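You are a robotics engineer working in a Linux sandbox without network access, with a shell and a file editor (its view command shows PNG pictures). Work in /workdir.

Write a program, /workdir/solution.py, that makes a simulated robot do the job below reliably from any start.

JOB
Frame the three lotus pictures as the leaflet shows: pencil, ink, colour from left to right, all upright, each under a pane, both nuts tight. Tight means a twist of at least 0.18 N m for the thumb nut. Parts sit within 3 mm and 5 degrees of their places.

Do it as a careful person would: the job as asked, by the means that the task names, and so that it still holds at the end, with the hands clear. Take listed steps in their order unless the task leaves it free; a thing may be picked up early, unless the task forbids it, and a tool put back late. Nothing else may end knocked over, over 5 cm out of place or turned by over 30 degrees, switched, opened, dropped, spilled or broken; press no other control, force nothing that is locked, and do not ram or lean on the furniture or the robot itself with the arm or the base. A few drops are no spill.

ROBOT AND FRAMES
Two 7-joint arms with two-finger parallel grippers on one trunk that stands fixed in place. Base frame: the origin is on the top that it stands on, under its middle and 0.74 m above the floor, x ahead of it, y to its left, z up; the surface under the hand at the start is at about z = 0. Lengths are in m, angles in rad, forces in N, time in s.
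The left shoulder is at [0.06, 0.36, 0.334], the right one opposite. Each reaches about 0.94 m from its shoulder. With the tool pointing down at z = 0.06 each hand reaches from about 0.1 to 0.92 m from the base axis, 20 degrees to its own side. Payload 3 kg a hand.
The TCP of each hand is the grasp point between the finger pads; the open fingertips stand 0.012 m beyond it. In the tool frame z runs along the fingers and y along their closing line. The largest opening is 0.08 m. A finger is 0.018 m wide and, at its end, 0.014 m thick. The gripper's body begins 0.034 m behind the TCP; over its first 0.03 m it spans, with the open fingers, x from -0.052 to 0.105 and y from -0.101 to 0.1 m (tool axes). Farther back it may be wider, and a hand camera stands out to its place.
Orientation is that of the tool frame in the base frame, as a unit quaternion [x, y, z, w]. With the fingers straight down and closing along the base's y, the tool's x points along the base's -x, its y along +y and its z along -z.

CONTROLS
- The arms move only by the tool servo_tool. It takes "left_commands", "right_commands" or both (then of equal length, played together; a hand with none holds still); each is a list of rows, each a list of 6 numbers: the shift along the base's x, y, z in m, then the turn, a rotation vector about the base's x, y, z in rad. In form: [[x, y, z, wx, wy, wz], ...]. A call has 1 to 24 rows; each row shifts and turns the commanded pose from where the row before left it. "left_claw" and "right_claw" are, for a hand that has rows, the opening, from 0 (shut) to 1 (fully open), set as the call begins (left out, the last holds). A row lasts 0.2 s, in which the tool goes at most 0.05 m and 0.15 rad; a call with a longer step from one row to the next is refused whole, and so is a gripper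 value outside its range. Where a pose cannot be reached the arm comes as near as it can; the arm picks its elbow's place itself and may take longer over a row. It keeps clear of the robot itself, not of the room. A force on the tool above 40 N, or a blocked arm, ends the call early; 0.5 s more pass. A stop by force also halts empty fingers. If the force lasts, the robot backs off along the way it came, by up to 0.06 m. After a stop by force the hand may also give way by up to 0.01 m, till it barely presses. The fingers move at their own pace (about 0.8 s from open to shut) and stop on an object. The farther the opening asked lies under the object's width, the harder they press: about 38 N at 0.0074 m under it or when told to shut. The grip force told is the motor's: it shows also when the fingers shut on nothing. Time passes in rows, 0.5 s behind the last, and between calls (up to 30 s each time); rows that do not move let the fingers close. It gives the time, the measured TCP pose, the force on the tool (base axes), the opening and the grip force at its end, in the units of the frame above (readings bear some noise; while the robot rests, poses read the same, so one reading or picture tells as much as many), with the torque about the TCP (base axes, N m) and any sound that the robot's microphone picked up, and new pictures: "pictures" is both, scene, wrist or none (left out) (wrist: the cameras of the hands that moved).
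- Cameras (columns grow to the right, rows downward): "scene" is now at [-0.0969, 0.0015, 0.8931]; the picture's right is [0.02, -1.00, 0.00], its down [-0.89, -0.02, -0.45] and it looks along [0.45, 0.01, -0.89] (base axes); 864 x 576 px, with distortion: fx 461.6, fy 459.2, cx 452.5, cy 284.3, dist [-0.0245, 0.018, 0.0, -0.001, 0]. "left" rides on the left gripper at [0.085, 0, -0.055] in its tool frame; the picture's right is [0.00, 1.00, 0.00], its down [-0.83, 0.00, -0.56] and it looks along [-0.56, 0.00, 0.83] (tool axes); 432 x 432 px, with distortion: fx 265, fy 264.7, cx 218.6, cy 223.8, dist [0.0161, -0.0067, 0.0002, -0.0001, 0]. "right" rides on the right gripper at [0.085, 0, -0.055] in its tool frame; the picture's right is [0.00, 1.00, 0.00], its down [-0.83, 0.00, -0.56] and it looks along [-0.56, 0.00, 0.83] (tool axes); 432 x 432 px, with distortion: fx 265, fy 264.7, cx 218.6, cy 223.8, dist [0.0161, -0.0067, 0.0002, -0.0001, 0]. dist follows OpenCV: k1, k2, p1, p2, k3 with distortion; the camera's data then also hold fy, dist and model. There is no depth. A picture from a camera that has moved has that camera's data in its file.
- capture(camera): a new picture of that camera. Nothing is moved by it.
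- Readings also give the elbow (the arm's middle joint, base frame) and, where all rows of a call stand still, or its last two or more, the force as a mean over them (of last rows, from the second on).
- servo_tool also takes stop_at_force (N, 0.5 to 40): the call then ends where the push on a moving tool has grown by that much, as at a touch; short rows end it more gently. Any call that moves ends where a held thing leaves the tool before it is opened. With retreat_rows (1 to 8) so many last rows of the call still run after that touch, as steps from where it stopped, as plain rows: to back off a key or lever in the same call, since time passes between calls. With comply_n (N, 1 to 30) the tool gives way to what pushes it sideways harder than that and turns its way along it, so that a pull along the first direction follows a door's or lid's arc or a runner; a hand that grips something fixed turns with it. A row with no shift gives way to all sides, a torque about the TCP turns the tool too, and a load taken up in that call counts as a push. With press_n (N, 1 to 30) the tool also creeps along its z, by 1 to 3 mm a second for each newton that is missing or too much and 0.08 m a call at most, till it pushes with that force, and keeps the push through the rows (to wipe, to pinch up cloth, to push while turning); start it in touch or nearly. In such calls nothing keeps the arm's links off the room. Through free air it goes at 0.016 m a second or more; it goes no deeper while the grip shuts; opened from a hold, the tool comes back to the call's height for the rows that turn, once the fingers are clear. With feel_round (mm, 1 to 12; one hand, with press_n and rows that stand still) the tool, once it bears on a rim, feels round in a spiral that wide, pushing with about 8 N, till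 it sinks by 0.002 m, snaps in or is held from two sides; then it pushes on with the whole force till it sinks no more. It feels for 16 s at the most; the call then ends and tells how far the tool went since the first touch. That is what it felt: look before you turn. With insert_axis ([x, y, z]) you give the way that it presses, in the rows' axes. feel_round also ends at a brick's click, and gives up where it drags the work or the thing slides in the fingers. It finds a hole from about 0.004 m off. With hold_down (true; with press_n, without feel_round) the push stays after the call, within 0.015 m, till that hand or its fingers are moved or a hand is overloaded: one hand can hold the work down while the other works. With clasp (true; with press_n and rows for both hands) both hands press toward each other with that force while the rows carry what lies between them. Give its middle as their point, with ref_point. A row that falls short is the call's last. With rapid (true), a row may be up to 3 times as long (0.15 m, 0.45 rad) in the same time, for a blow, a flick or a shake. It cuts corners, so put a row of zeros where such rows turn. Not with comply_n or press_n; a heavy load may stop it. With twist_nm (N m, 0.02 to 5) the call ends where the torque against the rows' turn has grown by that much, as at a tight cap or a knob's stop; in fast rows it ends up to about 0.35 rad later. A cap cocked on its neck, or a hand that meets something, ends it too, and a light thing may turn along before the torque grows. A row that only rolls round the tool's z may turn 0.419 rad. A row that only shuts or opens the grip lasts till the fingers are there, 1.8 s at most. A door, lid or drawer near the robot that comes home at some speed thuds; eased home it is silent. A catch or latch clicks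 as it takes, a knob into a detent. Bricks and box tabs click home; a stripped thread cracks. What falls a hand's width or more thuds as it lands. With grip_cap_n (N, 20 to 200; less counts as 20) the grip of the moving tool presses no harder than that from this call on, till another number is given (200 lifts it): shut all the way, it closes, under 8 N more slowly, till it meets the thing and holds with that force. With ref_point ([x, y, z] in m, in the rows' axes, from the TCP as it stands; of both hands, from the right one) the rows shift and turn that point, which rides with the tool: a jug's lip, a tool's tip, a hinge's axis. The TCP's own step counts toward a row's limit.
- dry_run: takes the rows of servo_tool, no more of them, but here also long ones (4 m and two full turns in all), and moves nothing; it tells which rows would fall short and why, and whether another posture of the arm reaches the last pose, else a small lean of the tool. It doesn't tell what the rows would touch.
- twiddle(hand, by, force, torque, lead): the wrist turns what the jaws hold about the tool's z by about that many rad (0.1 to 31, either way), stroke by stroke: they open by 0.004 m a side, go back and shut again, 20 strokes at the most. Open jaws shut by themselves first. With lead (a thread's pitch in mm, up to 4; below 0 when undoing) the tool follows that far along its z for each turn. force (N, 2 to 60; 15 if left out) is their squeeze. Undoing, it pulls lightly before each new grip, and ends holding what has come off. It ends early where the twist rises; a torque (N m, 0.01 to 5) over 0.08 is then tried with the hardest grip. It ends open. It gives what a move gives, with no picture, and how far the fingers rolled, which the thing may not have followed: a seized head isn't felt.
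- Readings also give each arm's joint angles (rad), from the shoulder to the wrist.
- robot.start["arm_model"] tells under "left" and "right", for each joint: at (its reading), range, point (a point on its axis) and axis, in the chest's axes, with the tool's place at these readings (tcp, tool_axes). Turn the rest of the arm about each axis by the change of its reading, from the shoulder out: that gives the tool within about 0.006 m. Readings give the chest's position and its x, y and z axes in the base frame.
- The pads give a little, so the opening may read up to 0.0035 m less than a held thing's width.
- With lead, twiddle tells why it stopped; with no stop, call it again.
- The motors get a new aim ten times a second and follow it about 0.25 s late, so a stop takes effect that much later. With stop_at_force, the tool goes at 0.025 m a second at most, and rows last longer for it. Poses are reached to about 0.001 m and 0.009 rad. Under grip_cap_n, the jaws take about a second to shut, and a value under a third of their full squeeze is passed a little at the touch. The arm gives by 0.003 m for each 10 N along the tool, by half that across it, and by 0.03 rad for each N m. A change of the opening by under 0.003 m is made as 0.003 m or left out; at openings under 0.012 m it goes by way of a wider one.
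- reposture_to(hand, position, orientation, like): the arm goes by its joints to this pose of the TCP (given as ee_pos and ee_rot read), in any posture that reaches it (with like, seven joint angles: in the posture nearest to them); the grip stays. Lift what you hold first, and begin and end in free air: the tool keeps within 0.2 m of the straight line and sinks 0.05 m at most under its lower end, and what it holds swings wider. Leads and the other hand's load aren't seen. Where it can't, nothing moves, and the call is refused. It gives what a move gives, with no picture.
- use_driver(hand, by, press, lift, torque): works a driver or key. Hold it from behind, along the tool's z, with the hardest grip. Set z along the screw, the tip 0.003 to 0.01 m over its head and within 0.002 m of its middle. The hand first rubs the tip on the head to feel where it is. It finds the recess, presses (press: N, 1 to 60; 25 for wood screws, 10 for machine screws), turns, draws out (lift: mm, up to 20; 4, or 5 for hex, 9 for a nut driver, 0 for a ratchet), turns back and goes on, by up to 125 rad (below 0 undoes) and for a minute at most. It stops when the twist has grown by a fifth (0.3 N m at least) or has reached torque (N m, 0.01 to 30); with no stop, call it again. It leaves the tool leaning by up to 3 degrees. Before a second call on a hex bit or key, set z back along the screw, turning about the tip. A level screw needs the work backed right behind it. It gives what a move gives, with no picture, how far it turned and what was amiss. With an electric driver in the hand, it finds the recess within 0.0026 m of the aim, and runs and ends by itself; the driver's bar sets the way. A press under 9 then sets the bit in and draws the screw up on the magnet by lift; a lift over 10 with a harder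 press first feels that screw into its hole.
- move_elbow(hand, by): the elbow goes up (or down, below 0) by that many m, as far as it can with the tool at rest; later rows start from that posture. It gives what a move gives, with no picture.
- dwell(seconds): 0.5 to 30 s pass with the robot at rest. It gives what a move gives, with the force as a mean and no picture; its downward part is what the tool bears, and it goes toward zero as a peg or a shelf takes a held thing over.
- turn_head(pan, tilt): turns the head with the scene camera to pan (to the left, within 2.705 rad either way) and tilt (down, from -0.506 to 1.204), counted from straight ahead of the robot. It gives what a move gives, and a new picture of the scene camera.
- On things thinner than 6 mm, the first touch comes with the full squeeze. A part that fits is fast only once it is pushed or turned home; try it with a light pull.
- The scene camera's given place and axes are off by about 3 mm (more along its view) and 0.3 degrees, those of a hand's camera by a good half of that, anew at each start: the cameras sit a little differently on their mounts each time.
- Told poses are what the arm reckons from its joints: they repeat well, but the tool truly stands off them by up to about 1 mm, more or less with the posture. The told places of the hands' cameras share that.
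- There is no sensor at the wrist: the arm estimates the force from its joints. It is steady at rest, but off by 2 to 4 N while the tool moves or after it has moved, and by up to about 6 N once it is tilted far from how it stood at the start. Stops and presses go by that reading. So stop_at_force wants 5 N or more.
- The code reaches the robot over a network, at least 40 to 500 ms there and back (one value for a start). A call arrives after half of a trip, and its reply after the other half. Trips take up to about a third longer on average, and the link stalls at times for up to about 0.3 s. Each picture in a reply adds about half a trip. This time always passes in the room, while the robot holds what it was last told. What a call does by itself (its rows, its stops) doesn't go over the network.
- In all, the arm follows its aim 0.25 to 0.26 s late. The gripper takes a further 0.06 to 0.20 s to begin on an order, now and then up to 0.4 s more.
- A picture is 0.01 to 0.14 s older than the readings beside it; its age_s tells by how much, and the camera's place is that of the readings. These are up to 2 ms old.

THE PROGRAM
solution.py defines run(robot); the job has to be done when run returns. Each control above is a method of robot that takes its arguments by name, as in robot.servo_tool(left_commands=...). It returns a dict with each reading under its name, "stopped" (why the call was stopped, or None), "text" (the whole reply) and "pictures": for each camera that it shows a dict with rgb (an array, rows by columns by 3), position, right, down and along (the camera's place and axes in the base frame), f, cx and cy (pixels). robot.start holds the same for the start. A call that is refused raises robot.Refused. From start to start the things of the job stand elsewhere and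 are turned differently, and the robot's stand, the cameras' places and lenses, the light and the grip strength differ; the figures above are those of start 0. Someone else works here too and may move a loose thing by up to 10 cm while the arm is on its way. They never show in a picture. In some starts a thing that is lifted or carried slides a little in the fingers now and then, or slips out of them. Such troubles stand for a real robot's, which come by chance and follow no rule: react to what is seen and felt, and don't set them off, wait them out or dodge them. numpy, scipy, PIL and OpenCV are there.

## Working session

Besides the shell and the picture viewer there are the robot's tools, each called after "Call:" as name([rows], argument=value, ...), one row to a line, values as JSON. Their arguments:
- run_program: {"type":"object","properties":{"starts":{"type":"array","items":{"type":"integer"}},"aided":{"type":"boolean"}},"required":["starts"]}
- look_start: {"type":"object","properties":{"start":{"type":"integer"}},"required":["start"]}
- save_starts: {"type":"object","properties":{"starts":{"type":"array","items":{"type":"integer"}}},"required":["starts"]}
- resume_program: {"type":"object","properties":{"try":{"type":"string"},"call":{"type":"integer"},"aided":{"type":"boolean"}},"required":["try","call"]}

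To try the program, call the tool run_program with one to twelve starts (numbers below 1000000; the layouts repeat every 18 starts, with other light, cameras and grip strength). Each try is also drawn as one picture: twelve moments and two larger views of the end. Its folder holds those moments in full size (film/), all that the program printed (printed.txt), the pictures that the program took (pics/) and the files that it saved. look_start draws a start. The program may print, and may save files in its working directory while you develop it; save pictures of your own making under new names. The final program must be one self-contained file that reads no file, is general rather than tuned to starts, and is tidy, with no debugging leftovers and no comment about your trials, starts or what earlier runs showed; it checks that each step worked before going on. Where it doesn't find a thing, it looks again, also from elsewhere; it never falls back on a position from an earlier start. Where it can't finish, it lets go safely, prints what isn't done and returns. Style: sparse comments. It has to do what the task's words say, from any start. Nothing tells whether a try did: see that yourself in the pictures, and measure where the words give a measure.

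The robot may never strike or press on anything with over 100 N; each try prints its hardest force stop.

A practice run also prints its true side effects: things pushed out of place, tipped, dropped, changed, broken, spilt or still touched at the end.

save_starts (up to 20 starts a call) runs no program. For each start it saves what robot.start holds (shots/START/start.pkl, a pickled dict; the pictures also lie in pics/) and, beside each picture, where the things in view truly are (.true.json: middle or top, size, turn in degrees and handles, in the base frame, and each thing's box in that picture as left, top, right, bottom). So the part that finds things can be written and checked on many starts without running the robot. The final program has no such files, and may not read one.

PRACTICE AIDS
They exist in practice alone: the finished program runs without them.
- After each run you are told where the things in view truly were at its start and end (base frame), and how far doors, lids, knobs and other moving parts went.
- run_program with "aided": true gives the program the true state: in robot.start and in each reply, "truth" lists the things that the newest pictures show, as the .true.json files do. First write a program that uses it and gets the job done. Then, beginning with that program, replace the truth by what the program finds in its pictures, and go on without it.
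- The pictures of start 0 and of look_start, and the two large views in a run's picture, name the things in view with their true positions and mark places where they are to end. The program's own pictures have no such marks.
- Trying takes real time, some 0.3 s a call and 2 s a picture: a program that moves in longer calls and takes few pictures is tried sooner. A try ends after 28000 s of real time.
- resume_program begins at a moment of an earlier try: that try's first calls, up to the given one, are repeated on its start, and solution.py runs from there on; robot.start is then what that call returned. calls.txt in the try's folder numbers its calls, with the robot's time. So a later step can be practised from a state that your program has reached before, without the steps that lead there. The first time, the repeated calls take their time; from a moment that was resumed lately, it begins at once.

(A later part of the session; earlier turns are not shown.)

```bash
cd /workdir && sed -n 480,980p solution.py
```

```text
    T: np.ndarray
    support: float
    marks: tuple


# ---------------------------------------------------------------- arms

DOWN = pose(w=(0, np.pi, 0))
TIP = np.array([-0.0088, 0, 0.0124])  # the fingertips' lowest edge when the tool leans
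FINGER = np.array([(0, 0.0124), (0.0138, 0.0124), (0.015, -0.007), (0.028, -0.034)])  # outward, along the tool
WIDEST, LEAN, WRIST = 0.08, 0.5, 0.21
TRAVEL_HEIGHT, SWING_HEIGHT = 0.095, 0.115
PARK = np.array([0.42, 0.38, 0.36])


class Setback(Exception):
    """A step did not work out and has to be tried again."""


class Missing(Setback):
    """A part is not where it was thought to be."""


def hand_at(x=0.0, y=0.0, z=0.0, yaw=0.0, lean=LEAN):
    """Tool pose that puts the fingertips' lowest edge at x, y, z of the turned frame."""
    return flat(yaw=yaw) @ pose((x, y, z), (0, lean, 0)) @ DOWN @ pose(-TIP)


@cache
def hand_points(opening):
    profile = np.vstack([np.linspace(a, b, int(norm(b - a) / 0.003) + 2) for a, b in zip(FINGER, FINGER[1:])])
    fingers = [(x, s * (opening / 2 + y), z) for y, z in profile for s in (1, -1) for x in np.linspace(-1, 1, 5) * TIP[0]]
    body = grid(np.linspace(-0.04, 0.04, 15), np.linspace(-0.102, 0.102, 36), [-0.034])
    wrist = grid([-0.052], [-0.05, 0, 0.05], [-0.04, -0.1, -0.2, -0.3])
    camera = grid([0.105], [-0.025, 0, 0.025], [-0.04])
    return np.vstack([fingers, body, wrist, camera])


class Link:
    """The robot and its latest readings."""

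    def __init__(self, robot):
        self.robot, self.readings = robot, dict(robot.start)

    def __call__(self, control, **arguments):
        try:
            reply = getattr(self.robot, control)(**arguments)
        except self.robot.Refused as refusal:
            raise Setback(f"{control} was refused: {refusal}") from None
        self.readings.update(reply)
        return reply


class Arm:
    def __init__(self, link, side):
        self.link, self.side, self.sign = link, side, 1 if side == "left" else -1
        self.shoulder = np.array([0.06, 0.36 * self.sign, 0.334])
        self.aim = self.tool
        self.mount = inv(self.tool) @ View(link.readings["pictures"][side]).told
        self.mount_error = np.eye(4)
        self.calibrated = False
        self.load = self.grip = self.hold = None
        self.overrun = np.zeros(3)

    def read(self, name):
        return self.link.readings[f"{self.side}_{name}"]

    @property
    def tool(self):
        return pose(self.read("ee_pos"), Rotation.from_quat(self.read("ee_rot")).as_rotvec())

    def posture(self, T):
        """Rough joint angles for a tool pose, with the elbow on top."""
        out = apply(T, (0, 0, -WRIST)) - self.shoulder
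        inward = -self.sign * float(np.arctan2(out[1], out[0]))
        return [inward, 0.3, 0.0, 2.5, 0.0, 0.8, inward + self.sign * self.heading(T)]

    def slack(self, T):
        """Room left, in m, before the arm is folded, stretched or wound up too far at this tool pose."""
        shoulder, wound = apply(inv(T), self.shoulder), self.posture(T)[6]
        stretch = np.hypot(norm(shoulder[:2]) - 0.088, shoulder[2] + WRIST)
        inward_limit = 3.4 if tilt_of(T @ DOWN) < 0.2 else 2.5
        return min(stretch - 0.232, 0.69 - stretch, 0.1 * (1.9 - wound), 0.1 * (inward_limit + wound))

    def reaches(self, *poses):
        """Whether the arm can work at these poses while the other one is parked."""
        other_hand, other_shoulder = pose(PARK * [1, -self.sign, 1]), pose(self.shoulder * [1, -1, 1])
        return all(min(self.slack(T), self.slack(raised(T, 0.04)) + 0.008) >= 0 and self.sign * T[1, 3] > -0.3
                   and apart(T, other_hand) > 0.17 and apart(T @ flat(z=-WRIST), other_shoulder) > 0.22
                   for T in poses)

    def heading(self, T):
        return wrap(yaw_of(T) + self.sign * 1.2) - self.sign * 1.2

    def unfolded(self, T):
        """T, pushed away from the shoulder as far as the arm needs."""
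        for push in np.arange(0, 0.15, 0.005):
            out = T[:2, 3] - self.shoulder[:2]
            pushed = flat(*(push * out / norm(out))) @ T
            if self.slack(pushed) >= 0:
                return pushed
        return T

    def eye_on(self, T, distance, lean=LEAN):
        """Tool pose from which the hand's camera looks at T."""
        camera = level(T) @ pose(w=(0, lean, 0)) @ DOWN @ self.mount
        camera[:3, 3] = T[:3, 3] - distance * camera[:3, 2]
        return self.unfolded(camera @ inv(self.mount))

    def move(self, *goals, step=0.04, opening=None, rest=0, **options):
        """Goes straight from pose to pose; tells why it was stopped, if it was."""
        rows, at = [], self.aim
        for goal in goals:
            way = between(at, goal)
            n = int(max(norm(way[:3]) / step, norm(way[3:]) / min(0.14, 10 * step))) + 1
            rows, at = rows + [(way / n).tolist()] * n, goal
        rows += [[0.0] * 6] * rest
        if opening is not None:
            options[f"{self.side}_claw"] = min(opening / WIDEST, 1)
        for i in range(0, len(rows), 24):
            stopped = self.link("servo_tool", **{f"{self.side}_commands": rows[i:i + 24]}, **options)["stopped"]
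            if stopped:
                trail = np.cumsum([[0] * 6] + rows, 0)[:, :3]
                last = norm(trail - between(self.aim, self.tool)[:3], axis=1).argmin()
                self.aim, self.overrun = self.tool, trail[last] - trail[max(last - 2, 0)]
                return stopped
        self.aim = at if norm(between(at, self.tool)[:3]) < 0.003 else self.tool
        return None

    def go(self, *goals, **options):
        stopped = self.move(*goals, **options)
        if self.load and not self.holds():
            raise Setback(f"the {self.load.kind.name} slipped out of the fingers")
        if stopped or norm(between(goals[-1], self.tool)[:3]) > 0.006:
            raise Missing(f"the {self.side} hand did not arrive ({stopped or 'out of reach'})")

    def way(self, start, goal, step):
        """Poses from start to goal, turning the way round that the wrist allows."""
        turn = self.heading(goal) - self.heading(start)
        shift, tilt = between(start, goal)[:3], rotvec(flat(yaw=-turn) @ goal @ inv(start))
        n = int(max(norm(shift) / step, np.hypot(turn, norm(tilt)) / 0.13)) + 1
        return [self.unfolded(moved(moved(start, np.r_[shift, tilt] * t), np.r_[np.zeros(5), turn * t]))
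                for t in np.linspace(0, 1, n + 1)]

    def travel(self, goal, opening=WIDEST):
        """Takes the empty hand up, across and down. High goals are reached by the joints, so that the elbow
        does not wander outward."""
        swing = goal[2, 3] > SWING_HEIGHT
        if swing or self.aim[2, 3] < TRAVEL_HEIGHT - 0.02:
            self.move(self.unfolded(at_least(self.aim, SWING_HEIGHT if swing else TRAVEL_HEIGHT)))
        if swing:
            with suppress(Setback):
                self.link("reposture_to", hand=self.side, position=goal[:3, 3].tolist(), like=self.posture(goal),
                          orientation=Rotation.from_matrix(goal[:3, :3]).as_quat().tolist())
            self.aim = self.tool
        across = self.way(at_least(self.aim, TRAVEL_HEIGHT), at_least(goal, TRAVEL_HEIGHT), 0.04)
        self.go(*across, goal, opening=opening, rest=1)
        self.aim = moved(self.aim, 0.5 * between(self.aim, self.tool))

    def touch(self, goal):
        """Creeps toward the goal; tells whether something was met."""
        return self.move(goal, step=0.001, stop_at_force=6.5) is not None

    def bear_down(self, goal):
        """Creeps down toward the goal, and leans lightly on what it meets before it is there."""
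        met = self.touch(goal)
        for push in (0.0018, 0.001, 0.001, 0.001):
            if met and goal[2, 3] + 0.001 < self.tool[2, 3] < self.aim[2, 3] + 0.0016:
                self.go(raised(self.aim, -push), step=0.0005)
        return met

    def line_up(self, goal, points, tolerance):
        """Hops onto the goal until the points, given in the tool's frame, are within tolerance sideways."""
        aim = goal
        for attempt in range(8):
            self.go(raised(aim, 0.006))
            self.go(aim, step=0.0013)
            miss = abs(apply(self.tool, points) - apply(goal, points))[:, :2].max()
            if miss < tolerance * (1 + attempt / 8):
                return
            aim = moved(aim, 0.7 * between(self.tool, goal))

    def holds(self):
        return bool(self.load) and self.read("grip_force") > 4

    def set_opening(self, opening, force=20):
        self.move(opening=opening, rest=1, grip_cap_n=force)
        return self.read("width")

    def look(self):
        view = View(self.link("capture", camera=self.side)["pictures"][self.side], self.mount_error)
        view.tool, half = view.told @ inv(self.mount), self.read("width") / 2
        for s in (1, -1):
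            for piece in (((-0.002, 0.014), (0.011, 0.014), (-0.002, -0.009), (0.018, -0.009)),
                          ((0.002, -0.009), (0.018, -0.006), (0.011, -0.036), (0.06, -0.036))):
                view.hide(apply(view.tool, [(x, s * (half + y), z) for y, z in piece for x in (-0.012, 0.012)]))
        return view

    def park(self):
        rest = pose(PARK * [1, self.sign, 1]) @ DOWN
        if norm(between(self.aim, rest)) > 0.01:
            self.travel(rest)


# ---------------------------------------------------------------- where things are

LEAST_SCORE = {"board": 0.25, "back": 0.55, "front": 0.4, "picture": 0.7, "pane": 0.6, "nut": 0.65}
LANE = (FRONT_REST - BACK_REST) / 2  # from the back's middle to the gap between back and front
CLOSE_LOOK = 0.19
HEAD_POSES = [(0.25, 1.15), (-0.25, 1.15), (0, 0.9), (0, 1.2)]  # pan, tilt
LOOKOUTS = [(0.02, -0.3), (0.02, 0.3), (0.06, 0), (-0.14, 0), (0.02, -0.5), (0.16, -0.36), (0.16, 0.36)]


def footprint(kind, margin=0.0):
    """Points all over a part's underside."""
    hx, hy = np.array(kind.half) + margin
    return grid(np.linspace(-hx, hx, int(hx / 0.0025) + 2), np.linspace(-hy, hy, int(hy / 0.0025) + 2), [-kind.thick])


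def pane_in(tint):
    """The pane-shaped patch with the most tint in a plan of millimetre cells, as (mean tint, pose)."""
    patches = []
    for degrees in np.arange(-90, 90, 1.5):
        shape = cv2.warpAffine(np.pad(np.ones((79, 55), np.float32), ((11, 11), (23, 23))),
                               cv2.getRotationMatrix2D((50, 50), degrees, 1), (101, 101))
        _, mean, _, (j, i) = cv2.minMaxLoc(cv2.filter2D(tint, -1, shape / shape.sum(), borderType=cv2.BORDER_CONSTANT))
        patches.append((mean, (i - tint.shape[0] // 2) / 1000, (j - tint.shape[1] // 2) / 1000, 0, np.radians(degrees)))
    mean, *place = max(patches)
    return mean, flat(*place)


class Bench:
    """Keeps track of the parts."""

    def __init__(self, link, arms):
        self.link, self.arms = link, arms
        self.scene_shift = np.zeros(2)
        self.board = self.back = self.front = None
        self.loose, self.mistaken, self.lookouts = [], [], []
        self.pictures, self.panes, self.closed, self.nuts = [], [], False, []
        self.watch, self.head_poses = None, cycle(HEAD_POSES)

    @property
    def frame(self):
        return self.front if self.closed else self.back

    @property
    def frame_top(self):
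        return CLOSED_TOP if self.closed else BACK.top

    @property
    def leaflet(self):
        """A wedge behind the board that takes in the standing leaflet."""
        return Part(LEAFLET, self.board.T @ pose((0.17, 0, -BOARD_TOP), (0, -1, 0)) @ flat(0.15))

    def others(self, part):
        nuts = [Part(NUT, self.front.T @ flat(0, y, NUT.thick + THREAD_LENGTH)) for y in self.nuts]
        back = Part(BACK, raised(self.front.T, -FRONT.thick)) if self.closed else self.back
        return [p for p in (self.board, self.leaflet, back, self.front, *nuts, *self.loose) if p is not part]

    def depth(self, part, points, margin):
        return np.max([other.depth(points, margin) for other in self.others(part)], 0)

    def settle(self, part):
        """Lowers the part's pose onto whatever lies under it."""
        T, points = level(part.T, 0), footprint(part.kind, -0.007) * [1, 1, 0]
        ground = self.depth(part, apply(T, points), 0.001)
        along_x, along_y, z = linprog([0, 0, 1], -points - [0, 0, 1], -ground, bounds=(-0.5, 0.5)).x
        part.T = T @ pose((0, 0, z), (np.arctan(along_y), -np.arctan(along_x), 0)) @ flat(z=part.kind.thick)

    def field(self, kind):
        """The frame's back or front as it would lie on its own field of the board."""
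        return Part(kind, level(self.board.T @ flat(BACK_REST if kind is BACK else FRONT_REST), kind.top))

    def back_astray(self):
        off = inv(self.field(BACK).T) @ self.back.T
        return not self.closed and (norm(off[:2, 3]) > 0.045 or abs(yaw_of(off)) > 0.3 or tilt_of(off) > 0.03)

    def arms_for(self, T):
        return sorted(self.arms, key=lambda arm: -arm.sign * (T[1, 3] - self.board.T[1, 3] + 0.05))

    def engage(self, arm):
        """Gives the board over to one arm."""
        for other in self.arms:
            if other is not arm:
                other.park()
        if not arm.calibrated:
            self.calibrate(arm)
        return arm

    def survey(self):
        """Finds the parts in a picture of the scene camera."""
        for arm in self.arms:
            arm.park()
        view = View(self.link("capture", camera="scene")["pictures"]["scene"])
        view.T = flat(*self.scene_shift) @ view.T

        def find(kind, span=(0.22, 0.3), turn=np.pi, around=flat(0.33), clear_of=None):
            for score, T in view.search(kind, level(around, kind.top), span, turn, 4):
                if score > LEAST_SCORE[kind.name] and not (clear_of and clear_of.covers(T)):
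                    return Part(kind, T)
            return None

        board = self.board and find(BOARD, (0.004, 0.004), 0, self.board.T) or find(BOARD, (0.12, 0.2), 0.25)
        back = None if self.closed else find(back_holding(self.pictures, self.panes))
        front = find(FRONT, clear_of=back)
        if not (board and front and (back or self.closed or self.back and self.back.covers(front.T, 0.06))):
            pan, tilt = next(self.head_poses)
            self.link("turn_head", pan=pan, tilt=tilt)
            raise Missing("the board or the frame is not in sight")
        self.board, self.back, self.front = board, back or self.back, front
        if self.closed:
            front.T = level(front.T, self.frame_top)
        self.loose, self.lookouts = [], list(LOOKOUTS)
        for kind in (PICTURE, NUT, PANE):
            for part in self.new_parts(view, kind, self.board.T @ flat(-0.03), (0.25, 0.54), self.mistaken):
                self.loose.append(part)
        self.align_board()
        if all(arm.calibrated for arm in self.arms):
            self.look_closely(self.arms_for(self.frame.T)[0], self.frame, 0.02)

    def align_board(self):
        """The board's edges are faint, so its place is taken from the sheets on its rests while there are enough."""
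        sheets = [apply(inv(self.board.T), part.T[:3, 3])[:2] for part in self.loose if part.kind.sheet]
        pairs = [(*(sheet - rest), rest[1]) for sheet in sheets for rest in SHEET_RESTS]
        alike = max(([b for b in pairs if norm(np.subtract(a, b)[:2]) < 0.015] for a in pairs), key=len, default=[])
        if len(alike) > len(SHEET_RESTS) // 2:
            dx, dy, y = np.transpose(alike)
            slope, shift = np.polyfit(y, dx, 1)
            self.board.T = self.board.T @ flat(shift, dy.mean(), 0, -slope)

    def new_parts(self, view, kind, around, span, mistaken=()):
        """The parts of a kind in a view that are not yet accounted for."""
        laid = [Part(PICTURE, self.frame.T @ flat(y=POCKET_Y[name]), name) for name in self.pictures]
        for score, T in view.search(kind, level(around, kind.top), span, count=14 if kind is PANE else 6):
            if score < LEAST_SCORE[kind.name] or not view.plausible(kind, T) or self.leaflet.depth(T[None, :3, 3]) > 0:
                continue
            name, T = view.read_picture(T) if kind is PICTURE else ("", T)
            parts = [*self.others(None), *laid, *mistaken]
            known = [p.T for p in parts if (p.kind.name, p.name) == (kind.name, name)]
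            known += [p.T @ flat(*SUN) for p in parts if kind is NUT and p.name == "colour"]
            *there, here, beside = view.project([K[:3, 3] for K in known + [T, T @ flat(0.015)]])
            if all(norm(pixel - here) > norm(beside - here) for pixel in there):
                yield Part(kind, T, name)

    def find(self, kind, needed, near, name=""):
        """The loose part of this kind that is nearest to a place on the frame; looks round while some are missing."""
        def known():
            return [part for part in self.loose if (part.kind.name, part.name) == (kind.name, name)]

        if kind is PANE and len(known()) < needed and not any(self.back.covers(p.T, 0.05) for p in known()):
            pane = Part(PANE, self.back.T)
            self.loose += [pane] * self.spot_pane(pane)
        while len(known()) < needed and self.lookouts:
            T = self.board.T @ flat(*self.lookouts.pop(0))
            arm = self.engage(self.arms_for(T)[0])
            T[1, 3] = min(T[1, 3], self.arms[0].shoulder[1])
            arm.travel(arm.eye_on(T, 0.3))
            view = arm.look()
            for part in self.new_parts(view, kind, T, (0.2, 0.22)):
                if view.locate(part, self.board) or self.board.covers(part.T) and self.look_closely(arm, part, 0.02):
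                    self.loose.append(part)
        if not known():
            raise Missing(f"no {name or 'loose'} {kind.name} is in sight")
        return min(known(), key=lambda part: apart(part.T, self.frame.T @ near))

    def sight(self, arm, part, eye, span=0.02):
        """Updates the part's pose from a picture that the hand takes at eye."""
        arm.travel(eye)
        view = arm.look()
        fit = view.locate(part, self.board, span, surely_there=part.kind is PANE)
        if not fit:
            raise Missing(f"the {part.kind.name} is not where it was")
        part.T = fit.T
        return view, fit

    def look_closely(self, arm, part, span, surely_there=False):
        """Updates the part's pose, from other sides if in doubt. Returns the view that shows it best, if any."""
        best_view, best_support = None, 0
        eyes = [arm.eye_on(flat(*part.T[:3, 3], yaw * arm.sign), CLOSE_LOOK) for yaw in (0, -0.6, 0.6)]
        for eye in eyes if part.kind is PANE and arm.reaches(eyes[2]) else eyes[:2]:
            arm.travel(eye)
            view = arm.look()
            if part.kind.nut:
                fit = view.locate_nut(part.T, self.board, span)
            else:
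                fit = view.locate(part, self.board, span, surely_there)
            if fit and fit.support > best_support:
                best_view, best_support, part.kind, part.T = view, fit.support, fit.kind, fit.T
            if best_support > SURE_SUPPORT:
                break
        return best_view

    def plan_of_back(self, arm, y):
        view, _ = self.sight(arm, self.back, arm.eye_on(self.back.T @ flat(0.05, y), 0.26))
        colours, seen = view.plan(raised(self.back.T, -PANE.thick), 0.15, 0.22, 0.001)
        return np.where(seen[..., None], colours, np.nan), view.T[:3, 3]

    def watch_back(self, arm, pane):
        """Notes how the back looks before a pane comes near it."""
        y = 0.06 * np.sign(pane.T[1, 3] - self.back.T[1, 3])
        self.watch = arm, y, self.plan_of_back(arm, y)[0], self.back.T

    def spot_pane(self, pane):
        """Finds a pane on the back by the tint that it has added there."""
        if not self.watch:
            return False
        arm, y, before, back_then = self.watch
        now, eye = self.plan_of_back(self.engage(arm), y)
        change = now - before
        if abs(apply(self.back.T, footprint(BACK)) - apply(back_then, footprint(BACK))).max() > 0.004:
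            change[:88] = change[-88:] = change[:, :70] = change[:, -70:] = np.nan  # what lies round it has shifted
        change -= np.nanmedian(change, (0, 1))
        paper = np.nanmedian(before[130:170, 200:240], (0, 1))
        expected = np.log1p(PANE_OPACITY * (np.exp(paper - before) * PANE_COLOUR - 1))
        change, expected = (c - 0.8 * c.mean(2, keepdims=True) for c in (change, expected))  # shadows count less
        share = np.nan_to_num((change * expected).sum(2) / (expected * expected + 3e-5).sum(2))
        tint, place = pane_in(np.clip(1.2 * cv2.medianBlur(np.float32(share), 5), -1, 1))
        if tint < 0.28:
            return False
        seen, options = self.back.T @ place, []
        sight = seen[:3, 3] - eye
        for dz in np.arange(-0.016, 0.007, 0.002):
            pane.T = flat(*(sight * dz / sight[2])) @ seen
            self.settle(pane)
            options.append((abs(pane.T[2, 3] - seen[2, 3] - dz), dz, pane.T))
        pane.T = min(options)[2]
        if not self.back.covers(pane.T):
            if any(part.kind is PANE and apart(part.T, pane.T) < 0.015 for part in self.mistaken):
                return False
            self.look_closely(arm, pane, 0.014, surely_there=True)
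        return True

    def inspect(self, arm, part):
        """Takes a close look at a part and at its neighbours."""
        if part.kind is PANE and self.back.covers(part.T, 0.05) and self.spot_pane(part):
            return
        self.engage(arm)
        view = self.look_closely(arm, part, 0.045)
        if not view:
            self.mistaken.append(part)
            raise Missing(f"the {part.kind.name} is not where it was")
        if part.kind is PICTURE:
            part.T = view.read_picture(part.T)[1]
        if part.kind.sheet:
            view.hide(apply(part.T, footprint(part.kind, 0.001)))
        for other in {*self.loose, self.frame, self.front}:
            if other is not part and part.kind is not FRONT and other.covers(part.T, 0.06):
                fit = view.locate(other, self.board, 0.01)
                if fit and (fit.support > SURE_SUPPORT or norm(between(other.T, fit.T)[:3]) < 0.012):
                    other.T = fit.T

    def calibrate(self, arm):
        """Finds how the hand's camera sits on its mount, from several views of the frame."""
        frame = self.frame
        surveyed, (x, y, z) = frame.T, frame.T[:3, 3]
        shots = [self.sight(arm, frame, arm.eye_on(flat(max(x, 0.24), y, z, arm.sign * yaw), distance, lean))
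                 for distance, yaw, lean in ((0.22, 0, LEAN), (0.19, -1.2, LEAN), (0.17, -2.1, 0),
                                             (0.17, -0.8, 0), (0.17, 0.4, 0), (0.16, 0, LEAN))]
        height_spread = 0.0001 if tilt_of(frame.T) < 0.02 else 0.01

        def misfit(x):
            errors = [x[:3] / 0.003, x[3:6] / 0.005, [(x[8] - z) / height_spread]]
            for view, fit in shots:
                view.T = view.told @ from_six(x[:6])
                errors.append(view.misfit(from_six(x[6:]), fit.marks) * 0.3)
            return np.concatenate(errors)

        best = least_squares(misfit, np.r_[np.zeros(6), six(frame.T)], x_scale=0.001)
        if best.fun.std() > 0.3:
            raise Missing("the frame moved while it was looked at")
        arm.mount_error, arm.calibrated, frame.T = from_six(best.x[:6]), True, from_six(best.x[6:])
        if not self.scene_shift.any():
            self.scene_shift = np.clip(between(surveyed, frame.T)[:2], -0.012, 0.012)
            for part in (self.board, self.front, *self.loose):
                part.T = flat(*self.scene_shift) @ part.T

    def rests_for(self, part, away_from=None):
        """Free places on the board to set a part down, the best first."""
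        kind = part.kind
        if kind.sheet:
            spots = sorted((self.board.T @ flat(*rest) for rest in SHEET_RESTS), key=partial(apart, part.T))
            spots += [self.board.T @ flat(x, y) for x in (0.03, 0.09) for y in (0.32, -0.32)]
        else:
            field, wide = self.field(BACK if part is self.back else FRONT), 30 if kind.nut else 10
            shifts = 0.01 * grid(range(-10, 11), range(-wide, wide + 1), [0])
            spots = [field.T @ pose(shift) for shift in sorted(shifts, key=norm)]
        for margin, spot in product((0.025, 0.006) if kind.sheet else (0.006,), spots):
            spot = level(spot, kind.top)
            points = apply(spot, footprint(kind))
            too_near = away_from and away_from.depth(points, 0.035).max() > -1
            if not too_near and self.board.covers(spot, -0.06) and self.depth(part, points, margin).max() < 0.001:
                yield spot


# ---------------------------------------------------------------- the job

STARTING, TIGHTENING = [(10, 0.28)], [(18, 0.28), (18, 0.28), (10, 0.28), (3, 0.22)]  # rad, N m
STUD_ORDER = (STUD_Y, -STUD_Y, STUD_Y)  # the first nut is only started, and tightened last
LOWEST_CARRY, FLUSH, LEVEL_ROLL = 0.026, 0.0012, 0.1
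RETRY_SHIFTS = 0.0007 * np.array([(0, 0), (0, 0), (-1, 0), (1, 0), (0, -1), (0, 1)])
```

```bash
cd /workdir && sed -n 980,1460p solution.py
```

```text
RETRY_SHIFTS = 0.0007 * np.array([(0, 0), (0, 0), (-1, 0), (1, 0), (0, -1), (0, 1)])
MOST_TRIES = 20


@dataclass
class Grip:
    hand: np.ndarray  # the tool's pose in the part's frame
    width: float
    opening: float
    force: float


def hands_on_nut(kind, fitting):
    yaws = sorted(np.arange(-11, 13) * np.pi / 12, key=abs)
    if kind is NUT_ON_RIM:
        return [hand_at(x - TIP[0], 0, z, lean=0) for z in (-0.018, -0.015) for x in (0.002, -0.002, 0.006, -0.005)]
    if kind is NUT_ON_HEAD:
        return [hand_at(0.012, 0, z, yaw, -0.3) for z in (-0.007, -0.004) for yaw in yaws]
    return [hand_at(-TIP[0] * (1 - 1.5 * lean), 0, z, yaw, lean)
            for z in (-0.0108, -0.006, -0.0025)[:1 if fitting else 3]
            for lean in (0, 0.3, 0.6)[:1 if fitting else 3] for yaw in yaws]


def grips(kind, fitting):
    """Ways to hold a part, best first; fewer of them serve for fitting it than for moving it."""
    yaws = (0,) if fitting else (0, np.pi)
    if kind.sheet:
        return [Grip(hand_at(x, y, z - kind.thick, yaw, lean), 0.055, opening, 20)
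                for yaw in yaws for x in (-0.001, 0.01, -0.012, 0.02, -0.022)[:1 if fitting else 5]
                for lean in (LEAN, 0.6, 0.7, 0.25, 0)[:3 if fitting else 5] for z in (-0.0001, 0.0007)
                for y, opening in ((0, 0.068), (0, 0.062), (0.002, 0.0615), (-0.002, 0.0615))]
    if kind is FRONT:
        return [Grip(hand_at(0.012, y, -0.008, yaw, lean), 0.033, 0.046, 200)
                for yaw in yaws for lean in (0.3, 0) for y in (0.04, -0.04)]
    if kind.nut:
        return [Grip(hand, 0.025, 0.036, 30) for hand in hands_on_nut(kind, fitting)]
    return [Grip(hand_at(0.034, y, -0.006, yaw, 0), 0.0234, 0.036, 200) for yaw in yaws for y in (0.04, -0.04)]


def unrolled(part):
    """The pose to grip a part at. A sheet with one side up is taken with a level hand, at its lower side."""
    roll = np.arcsin(part.T[2, 1]) * part.kind.sheet
    return raised(part.T, -abs(part.kind.half[1] * np.sin(roll))) @ pose(w=(-roll, 0, 0))


class Job:
    def __init__(self, robot):
        self.link = Link(robot)
        self.arms = [Arm(self.link, "left"), Arm(self.link, "right")]
        self.bench = Bench(self.link, self.arms)
        self.room_made, self.front_tried, self.misses = False, False, 0
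        self.studs_to_do, self.studs_to_undo = list(STUD_ORDER), []

    def arms_for(self, part):
        """The arms, the handier one first."""
        return sorted(self.bench.arms_for(part.T), key=lambda arm: apart(arm.aim, part.T) > 0.05)

    def plan(self, part, target, fitting=False):
        """An arm and a grip that take the part to its target, and what is in the fingers' way."""
        options, others = [], self.bench.others(part)
        choice = sorted(grips(part.kind, fitting),
                        key=lambda grip: part.kind.nut and tilt_of(part.T @ grip.hand @ DOWN) // 0.35)
        if self.misses > 1:
            np.random.default_rng(self.misses).shuffle(choice)
        places = [unrolled(part), target]
        for margin, arm, grip in product((0.003 if part.kind.sheet else 0.006, 0.001), self.arms_for(part), choice):
            if arm.reaches(*[T @ grip.hand for T in places]):
                hand = np.vstack([hand_points(grip.opening), hand_points(grip.width)])
                points = np.vstack([apply(T @ grip.hand, hand) for T in places[:1 if fitting else 2]])
                depths = [other.depth(points, margin).max() for other in others]
                if max(depths) < 0:
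                    return arm, grip, None
                options.append((max(depths), arm, grip, others[np.argmax(depths)]))
        return min(options, key=lambda option: option[0], default=[None] * 4)[1:]

    def reach_for(self, arm, part, grip, beyond=0.0):
        """Lowers the open fingers round a part."""
        over = raised(unrolled(part) @ grip.hand, 0.04)
        if part.kind in (NUT_ON_HEAD, NUT_ON_RIM) or part.kind is PANE and self.bench.back.covers(part.T, 0.05):
            arm.travel(over)
        else:
            self.bench.sight(arm, part, over, 0.006)
        top = apply(part.T, footprint(part.kind) * [1, 1, 0])[:, 2].max()
        part.T = unrolled(part)
        goal = raised(part.T @ grip.hand, -beyond)
        arm.go(at_least(goal, top + 0.022), opening=grip.opening, grip_cap_n=grip.force, step=0.005, rest=1)
        if not arm.bear_down(goal) and arm.tool[2, 3] - goal[2, 3] > 0.0005:
            arm.touch(moved(arm.aim, between(arm.tool, goal)))
        if arm.tool[2, 3] - goal[2, 3] > beyond + (0.01 if part.kind.sheet else 0.004):
            raise Missing(f"something is in the way of the {part.kind.name}")

    def pick(self, arm, part, grip):
        """Lifts a part. Every other try at a sheet goes down to whatever it lies on."""
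        self.misses += 1
        self.reach_for(arm, part, grip, 0.012 * (part.kind.sheet and self.misses % 2 == 0))
        width = arm.set_opening(grip.width - 0.01, grip.force)
        if not -0.0075 < width - grip.width < 0.003:
            raise Missing(f"the grip missed the {part.kind.name}")
        arm.load, arm.grip, arm.hold = part, grip, inv(arm.tool) @ part.T
        on_studs = part.kind is FRONT and self.bench.back.covers(part.T)
        arm.go(raised(arm.aim, 0.01 + on_studs * STUD_LENGTH), step=0.005)
        self.misses = 0

    def carry(self, arm, goal):
        """Takes the load to the goal, just above whatever it passes."""
        load, path = arm.load, arm.way(arm.aim, goal @ inv(arm.hold), 0.018)
        points = np.vstack([apply(arm.hold, footprint(load.kind)), hand_points(arm.grip.width)])
        lifts = [max(self.bench.depth(load, there, 0.01).max() + 0.008, LOWEST_CARRY - there[:, 2].min(), 0)
                 for there in (apply(T, points) for T in path)]
        heights = maximum_filter1d([T[2, 3] + lift for T, lift in zip(path, lifts)], 3)
        arm.go(*[raised(T, z - T[2, 3]) for T, z in zip(path, heights)], step=0.025, rest=1)

    def check_hold(self, arm):
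        """Measures how the load sits in the fingers, and blanks it out of the view that is returned."""
        view, kind = arm.look(), arm.load.kind
        spread = [0.005, 0.005, 0.002, 1e-4, 1e-4, 1e-4] if kind is NUT else [0.005, 0.002, 0.002, 0.02, 0.1, 0.02]
        fit = view.best_fit(kind, view.tool @ arm.hold, spread, (4, 2, 2), (20, 12, 7, 4, 2, 2))
        if fit.support < 0.6:
            raise Setback(f"the {kind.name} is not seen in the hand")
        arm.hold = inv(view.tool) @ fit.T
        x, _, z = apply(inv(arm.hold), TIP + grid([0], [-0.035, 0.035], [0])).T
        if kind.sheet and (z.min() < -0.0055 or abs(x).max() > 0.008):
            raise Setback(f"the {kind.name} sits badly in the hand")
        view.hide(apply(fit.T, [*footprint(kind, 0.003), *footprint(kind, 0.003) * [1, 1, 0]]))
        return view

    def release(self, arm):
        arm.load.T, arm.load = arm.tool @ arm.hold, None
        arm.set_opening(arm.grip.width + 0.005, arm.grip.force)
        arm.go(raised(arm.aim, 0.012), step=0.004)

    def set_down(self, arm, spot):
        self.carry(arm, raised(spot, 0.015))
        arm.touch(raised(spot @ inv(arm.hold), -0.01))
        self.release(arm)

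    def unload(self, arm, away_from=None):
        for spot in self.bench.rests_for(arm.load, away_from):
            if arm.reaches(spot @ inv(arm.hold)):
                return self.set_down(arm, spot)
        raise Setback(f"there is no room for the {arm.load.kind.name}")

    def put_aside(self, part, away_from=None):
        self.inspect(part)
        for spot in islice(self.bench.rests_for(part, away_from), 6):
            arm, grip, _ = self.plan(part, spot)
            if arm:
                self.pick(self.bench.engage(arm), part, grip)
                return self.set_down(arm, spot)
        self.misses += 1
        raise Missing(f"the {part.kind.name} cannot be moved")

    def clear(self, field):
        """Takes one loose part off a field of the board, if there is any."""
        for part in self.bench.loose:
            if field.covers(part.T, 0.02):
                self.put_aside(part, away_from=field)
                return True
        return False

    def insert(self, arm, seat, depth):
        """Lowers the load by depth into its seat on the frame, and lets go of it there."""
        frame, kind = self.bench.frame, arm.load.kind
        aside = {NUT: flat(0.035, -0.03 * np.sign(seat[1, 3])), FRONT: flat(0.118)}.get(kind, flat(LANE + 0.005))
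        short = {NUT: -0.004, FRONT: 0.002}.get(kind, 0.0007)  # flat parts are let go just short of touching
        ends = [(0, s * STUD_Y, 0) if kind is FRONT else (*(s * np.array(kind.half)), 0) for s in (1, -1)]
        y = apply(inv(frame.T), arm.load.T[:3, 3])[1]
        if kind.sheet and abs(y) > 0.1:
            self.carry(arm, level(frame.T) @ flat(LANE, np.clip(y, -0.2, 0.2)))
        for shift in RETRY_SHIFTS:
            self.carry(arm, level(frame.T) @ seat @ aside)
            fit = self.check_hold(arm).refit(frame.kind, level(frame.T, self.bench.frame_top))
            if fit.support < LEAST_SUPPORT:
                raise Missing("the frame is not where it was")
            frame.T = fit.T
            goal = level(frame.T, self.bench.frame_top) @ seat @ flat(*shift) @ inv(arm.hold)
            self.carry(arm, raised(goal @ arm.hold, depth + 0.0075))
            arm.line_up(raised(goal, depth + 0.0015), apply(arm.hold, ends), 0.0003)
            (arm.touch if kind is FRONT else arm.bear_down)(raised(arm.aim, short - depth - 0.0015))
            if kind is NUT and arm.tool[2, 3] - goal[2, 3] > 0.003:
                arm.move(rest=4, press_n=6, feel_round=3)
            if arm.tool[2, 3] - goal[2, 3] < max(0.0018, short + 0.001):
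                return self.release(arm)
            arm.go(raised(arm.aim, depth + 0.005), step=0.006)
        raise Setback(f"the {kind.name} does not go in")

    def inspect(self, part):
        self.bench.inspect(self.arms_for(part)[0], part)

    def sits_in(self, part, seat, beside=0.006, below=0.012, above=0.012):
        """Whether the part lies in its seat on the frame, within these bounds."""
        corners = grid([-1, 1], [-1, 1], [0]) * [*part.kind.half, 0] * (part.kind is not NUT)
        off = apply(part.T, corners) - apply(self.bench.frame.T @ seat, corners)
        return abs(off[:, :2]).max() < beside and -below < off[:, 2].mean() and off[:, 2].max() < above

    def is_seated(self, part, seat, **bounds):
        self.inspect(part)
        return self.sits_in(part, seat, **bounds)

    def bring(self, part, seat, depth):
        """Takes a part to its seat, or first does what that needs."""
        bench = self.bench
        movable = [other for other in bench.loose + [bench.front] * (not bench.closed) if other is not part]
        for other in movable:
            if other.depth(apply(part.T, footprint(part.kind, -0.002) * [1, 1, 0])).max() > 0.002 and self.misses < 2:
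                return self.put_aside(other, away_from=part)
        roll = abs(part.T[2, 1]) * part.kind.sheet
        if roll > 0.27:
            return self.draw(part, 0.045)
        arm, grip, blocker = self.plan(part, bench.frame.T @ seat, fitting=True)
        tipped = roll > LEVEL_ROLL and not bench.back.covers(part.T)
        hemmed_in = blocker and self.plan(part, unrolled(part))[2] not in (None, bench.board)
        if tipped and hemmed_in or part.kind.sheet and self.misses > 3:
            return self.draw(part, 0.025)
        if hemmed_in and blocker in movable and self.misses < 2:
            return self.put_aside(blocker, away_from=part)
        hides_back = part is bench.front and bench.back.covers(part.T, 0.05)
        if hides_back and self.clear(bench.field(FRONT)):
            return
        if blocker or not arm or hides_back or self.misses > 1 or part.kind is NUT and tilt_of(part.T) > 0.2:
            return self.put_aside(part, away_from=part if part.kind is NUT else None)
        bench.engage(arm)
        if part.kind is PANE and not bench.back.covers(part.T, 0.05):
            bench.watch_back(arm, part)
        self.pick(arm, part, grip)
        self.insert(arm, seat, depth)

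    def make_room(self):
        """Lays the back and the front square on their own fields of the board."""
        bench = self.bench
        for arm in reversed(self.arms):
            if not arm.calibrated:
                bench.engage(arm)
        if bench.back_astray() and self.clear(bench.field(BACK)):
            return
        for part in (bench.back, bench.front):
            rest = next(bench.rests_for(part), part.T)
            if apart(rest, part.T) > 0.02 or abs(yaw_of(inv(rest) @ part.T)) > 0.1 or tilt_of(part.T) > 0.03:
                self.put_aside(part)
                return self.inspect(part)
        self.room_made = True

    def hand_for(self, part, *poses):
        return self.bench.engage(max(self.arms_for(part), key=lambda arm: arm.reaches(*poses)))

    def feel_ends(self, sheet, seat):
        """Feels how far a sheet stands proud of its seat, at the end that is worse."""
        ends = [level(self.bench.back.T, BACK.top) @ seat @ hand_at(x) for x in (0.03, -0.025)]
        arm, heights = self.hand_for(sheet, *ends), []
        arm.travel(raised(ends[0], 0.02), opening=0.02)
        for end in ends:
            arm.go(raised(end, 0.011), step=0.02)
            arm.bear_down(raised(end, -0.005))
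            heights.append(arm.tool[2, 3] - end[2, 3])
            arm.go(raised(end, 0.014))
        return max(heights) if max(heights) > FLUSH else min(heights)

    def coax(self, sheet, seat):
        """Pushes in the ends and sides of a sheet that rests on the pocket's walls, so that it drops."""
        top = level(self.bench.back.T @ seat, BACK.top + 0.001)
        strokes = [(top @ hand_at(s * start - TIP[0], lean=0), top @ hand_at(s * end - TIP[0], lean=0), wide, narrow)
                   for start, end, wide, narrow in ((0.058, 0.047, 0.025, 0.025), (0.028, 0.028, 0.07, 0.052))
                   for s in (1, -1)]
        arm = self.hand_for(sheet, *[stroke[0] for stroke in strokes])
        arm.travel(raised(strokes[0][0], 0.03))
        for start, end, wide, narrow in strokes:
            arm.go(raised(start, 0.03), raised(start, 0.008), opening=wide, step=0.015)
            arm.touch(start)
            arm.touch(end)
            arm.set_opening(narrow)
            arm.set_opening(wide)
            arm.go(raised(start, 0.002), raised(start, 0.03))

    def draw(self, sheet, distance):
        """Draws a sheet sideways under the fingertips: a leaning one onto its support, a level one outward."""
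        leaning, side = abs(sheet.T[2, 1]) > LEVEL_ROLL, sheet.T[:3, 1]
        side = side * np.sign(side[2] if leaning else side @ between(self.bench.back.T, sheet.T)[:3])
        spot = pose(sheet.T[:3, 3] + leaning * SHEET_HALF[1] * side) @ hand_at(-TIP[0], lean=0)
        arm, self.misses = self.hand_for(sheet, spot), 0
        arm.travel(raised(spot, 0.025), opening=0)
        arm.go(raised(spot, 0.012), step=0.004)
        if not arm.bear_down(raised(spot, BOARD_TOP + TIP[2] - spot[2, 3] - 0.0005)):
            raise Missing(f"the {sheet.kind.name} is not felt where it was seen")
        arm.move(flat(*(distance * side[:2] / norm(side[:2]))) @ arm.aim, step=0.002, press_n=6)
        arm.go(raised(arm.tool, 0.02), step=0.005)
        self.bench.survey()

    def lies_flush(self, sheet, seat):
        """Whether a sheet lies flat in its pocket, if need be after coaxing."""
        proud = self.feel_ends(sheet, seat)
        if proud > FLUSH:
            self.coax(sheet, seat)
            self.inspect(self.bench.back)
            proud = self.feel_ends(sheet, seat)
        return -0.002 < proud <= FLUSH

    def lay(self, sheet, name, laid, seat, depth):
        """Brings a sheet to its pocket, or, once it is there, makes sure that it lies flat in it."""
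        bench = self.bench
        if self.sits_in(sheet, seat):
            if self.lies_flush(sheet, seat):
                laid.append(name)
                bench.loose.remove(sheet)
                bench.back.kind, bench.watch = back_holding(bench.pictures, bench.panes), None
                return
            self.inspect(sheet)
        self.bring(sheet, seat, depth)

    def lay_picture(self, name):
        picture = self.bench.find(PICTURE, 1, flat(LANE), name)
        self.inspect(picture)
        self.lay(picture, name, self.bench.pictures, flat(0, POCKET_Y[name], -PANE.thick), POCKET_DEPTH)

    def lay_pane(self):
        bench = self.bench
        pane = bench.find(PANE, len(POCKET_Y) - len(bench.panes), flat(LANE))
        seats = {name: flat(y=y) for name, y in POCKET_Y.items() if name not in bench.panes}
        if not any(self.sits_in(pane, seat) for seat in seats.values()):
            self.inspect(pane)
        name = min(seats, key=lambda name: min(apart(pane.T, bench.back.T @ seats[name]), 0.04))
        self.lay(pane, name, bench.panes, seats[name], PANE.thick)

    def close(self):
        """Puts on the front. Before another try, makes sure that no pane has come up."""
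        bench, seat = self.bench, flat(z=FRONT.thick)
        bench.closed = self.is_seated(bench.front, seat, beside=0.015, below=0.002, above=0.002)
        if bench.closed:
            return
        if self.front_tried and not bench.back.covers(bench.front.T, 0.08):
            self.inspect(bench.back)
            for pocket in (flat(y=y) for y in POCKET_Y.values()):
                self.lies_flush(Part(PANE, bench.back.T @ pocket), pocket)
        self.front_tried = True
        self.bring(bench.front, seat, STUD_LENGTH)

    def turn_over(self, nut):
        """Gives a tumbled nut a quarter turn and sets it on the frame's edge, where the leaning hand has room."""
        if nut.kind is NUT_ON_RIM:
            self.bench.settle(nut)
            nut.T = level(nut.T)
        arm, grip, _ = self.plan(nut, nut.T)
        if not arm:
            raise Missing("the nut is out of reach")
        self.pick(self.bench.engage(arm), nut, grip)
        edge = level(self.bench.front.T) @ flat(0.04, 0.04 * arm.sign)
        self.set_down(arm, edge @ hand_at(z=0.002, lean=1.12) @ arm.hold)
        nut.T = raised(edge, NUT.thick)

    def straddle(self, nut):
        """Lowers the open fingers round a nut on its stud."""
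        nut.T = level(nut.T)
        arm, grip, _ = self.plan(nut, nut.T, fitting=True)
        if not arm:
            raise Missing("the stud is out of reach")
        self.reach_for(self.bench.engage(arm), nut, replace(grip, force=200))
        return arm, grip

    def screw(self, nut, spells):
        """Runs a nut down its stud; tells whether the twist rose to a tight one."""
        arm, grip = self.straddle(nut)
        lowest = self.bench.frame_top + NUT.thick
        for by, torque in spells:
            stopped = self.link("twiddle", hand=arm.side, by=by, torque=torque, lead=THREAD_PITCH_MM)["stopped"]
            arm.aim = arm.tool
            if stopped:
                break
            nut.T = at_least(raised(nut.T, -by / (2 * np.pi) * THREAD_PITCH_MM / 1000), lowest)
            arm.go(pose(between(arm.aim, nut.T @ grip.hand)[:3]) @ arm.aim, step=0.001)
        arm.go(raised(arm.aim, 0.03), step=0.01)
        return "twist" in (stopped or "")

    def fasten(self):
        """Starts a nut on the next stud, and tightens it if the other stud has one, too."""
        bench, y = self.bench, self.studs_to_do[0]
        tight, started = flat(0, y, NUT.thick), flat(0, y, NUT.thick + THREAD_LENGTH)
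        if y in bench.nuts:
            bench.nuts.remove(y)
            bench.loose.append(Part(NUT, bench.front.T @ started))
        nut = bench.find(NUT, 2 - len(bench.nuts), tight)
        self.inspect(nut)
        if nut.kind is not NUT:
            return self.turn_over(nut)
        if not self.sits_in(nut, started, above=0.003):
            return self.bring(nut, started, STUD_LENGTH - FRONT.thick - THREAD_LENGTH)
        twisted = self.screw(nut, TIGHTENING if bench.nuts else STARTING)
        self.inspect(bench.front)
        if apply(bench.front.T, footprint(FRONT))[:, 2].max() > BACK.top + 0.002:
            bench.loose.remove(nut)
            self.studs_to_undo, self.studs_to_do, bench.nuts = [y, *bench.nuts], list(STUD_ORDER), []
            raise Setback("the front does not lie flat")
        if bench.nuts and not (twisted and self.is_seated(nut, tight, above=0.0045)):
            raise Setback("the nut is not tight yet")
        bench.loose.remove(nut)
        bench.nuts.append(self.studs_to_do.pop(0))

    def unfasten(self):
        """Takes a nut off again. With both studs bare, the front counts as loose."""
        bench, seat = self.bench, flat(0, self.studs_to_undo[0], NUT.thick + THREAD_LENGTH / 2)
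        nut = Part(NUT, bench.front.T @ seat)
        if not (bench.look_closely(bench.engage(self.arms_for(nut)[0]), nut, 0.02) and self.sits_in(nut, seat, 0.02)):
            self.studs_to_undo.pop(0)
            bench.closed, bench.back.T = bool(self.studs_to_undo), level(bench.front.T, BACK.top)
            return
        arm, grip = self.straddle(nut)
        hold = inv(arm.tool) @ nut.T
        self.link("twiddle", hand=arm.side, by=-18, lead=-THREAD_PITCH_MM)
        arm.aim = arm.tool
        if arm.read("grip_force") > 4:
            arm.load, arm.grip, arm.hold = nut, grip, hold
            bench.loose.append(nut)
        arm.go(raised(arm.aim, 0.015), step=0.003)
        if arm.load:
            self.unload(arm, away_from=bench.field(FRONT))
        self.inspect(bench.front)

    def steps_left(self):
        bench = self.bench
        return ([("frame back", self.make_room)] * (not self.room_made)
                + [(f"{name} picture", partial(self.lay_picture, name))
                   for name in POCKET_Y if name not in bench.pictures]
                + [(f"pane on the {name} picture", self.lay_pane) for name in POCKET_Y if name not in bench.panes]
                + [("frame front", self.unfasten)] * len(self.studs_to_undo)
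                + [("frame front", self.close)] * (not bench.closed)
                + [(f"{'left' if y > 0 else 'right'} thumb nut", self.fasten) for y in self.studs_to_do])

    def let_go(self, arm):
        """Sets down what the hand still holds, notes where a lost load fell, and lifts the hand clear."""
        if arm.holds():
            with suppress(Setback):
                self.unload(arm)
        if arm.holds():
            arm.touch(raised(arm.aim, -0.07))
        if arm.load:
            arm.load.T = pose(-arm.overrun) @ arm.tool @ arm.hold
            self.bench.settle(arm.load)
            arm.load = None
        arm.set_opening(arm.read("width") + 0.005)
        arm.move(arm.unfolded(at_least(arm.aim, TRAVEL_HEIGHT)), step=0.01)

    def run(self):
        for arm in self.arms:
            arm.move(raised(arm.aim, 0.04))
        tries, surveyed = Counter(), False
        while (steps := self.steps_left()) and tries[len(steps)] < MOST_TRIES:
            tries[len(steps)] += 1
            try:
                if not surveyed:
                    self.bench.survey()
                    surveyed, self.room_made = True, self.room_made and not self.bench.back_astray()
                self.steps_left()[0][1]()
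            except Setback as setback:
                print(f"Setback: {setback}")
                surveyed = surveyed and not isinstance(setback, Missing)
                for arm in self.arms:
                    self.let_go(arm)
        for arm in self.arms:
            with suppress(Setback):
                arm.park()
        left = dict(self.steps_left())
        print("Not done: " + ", ".join(left) if left else "The pictures are framed.")


def run(robot):
    Job(robot).run()
```

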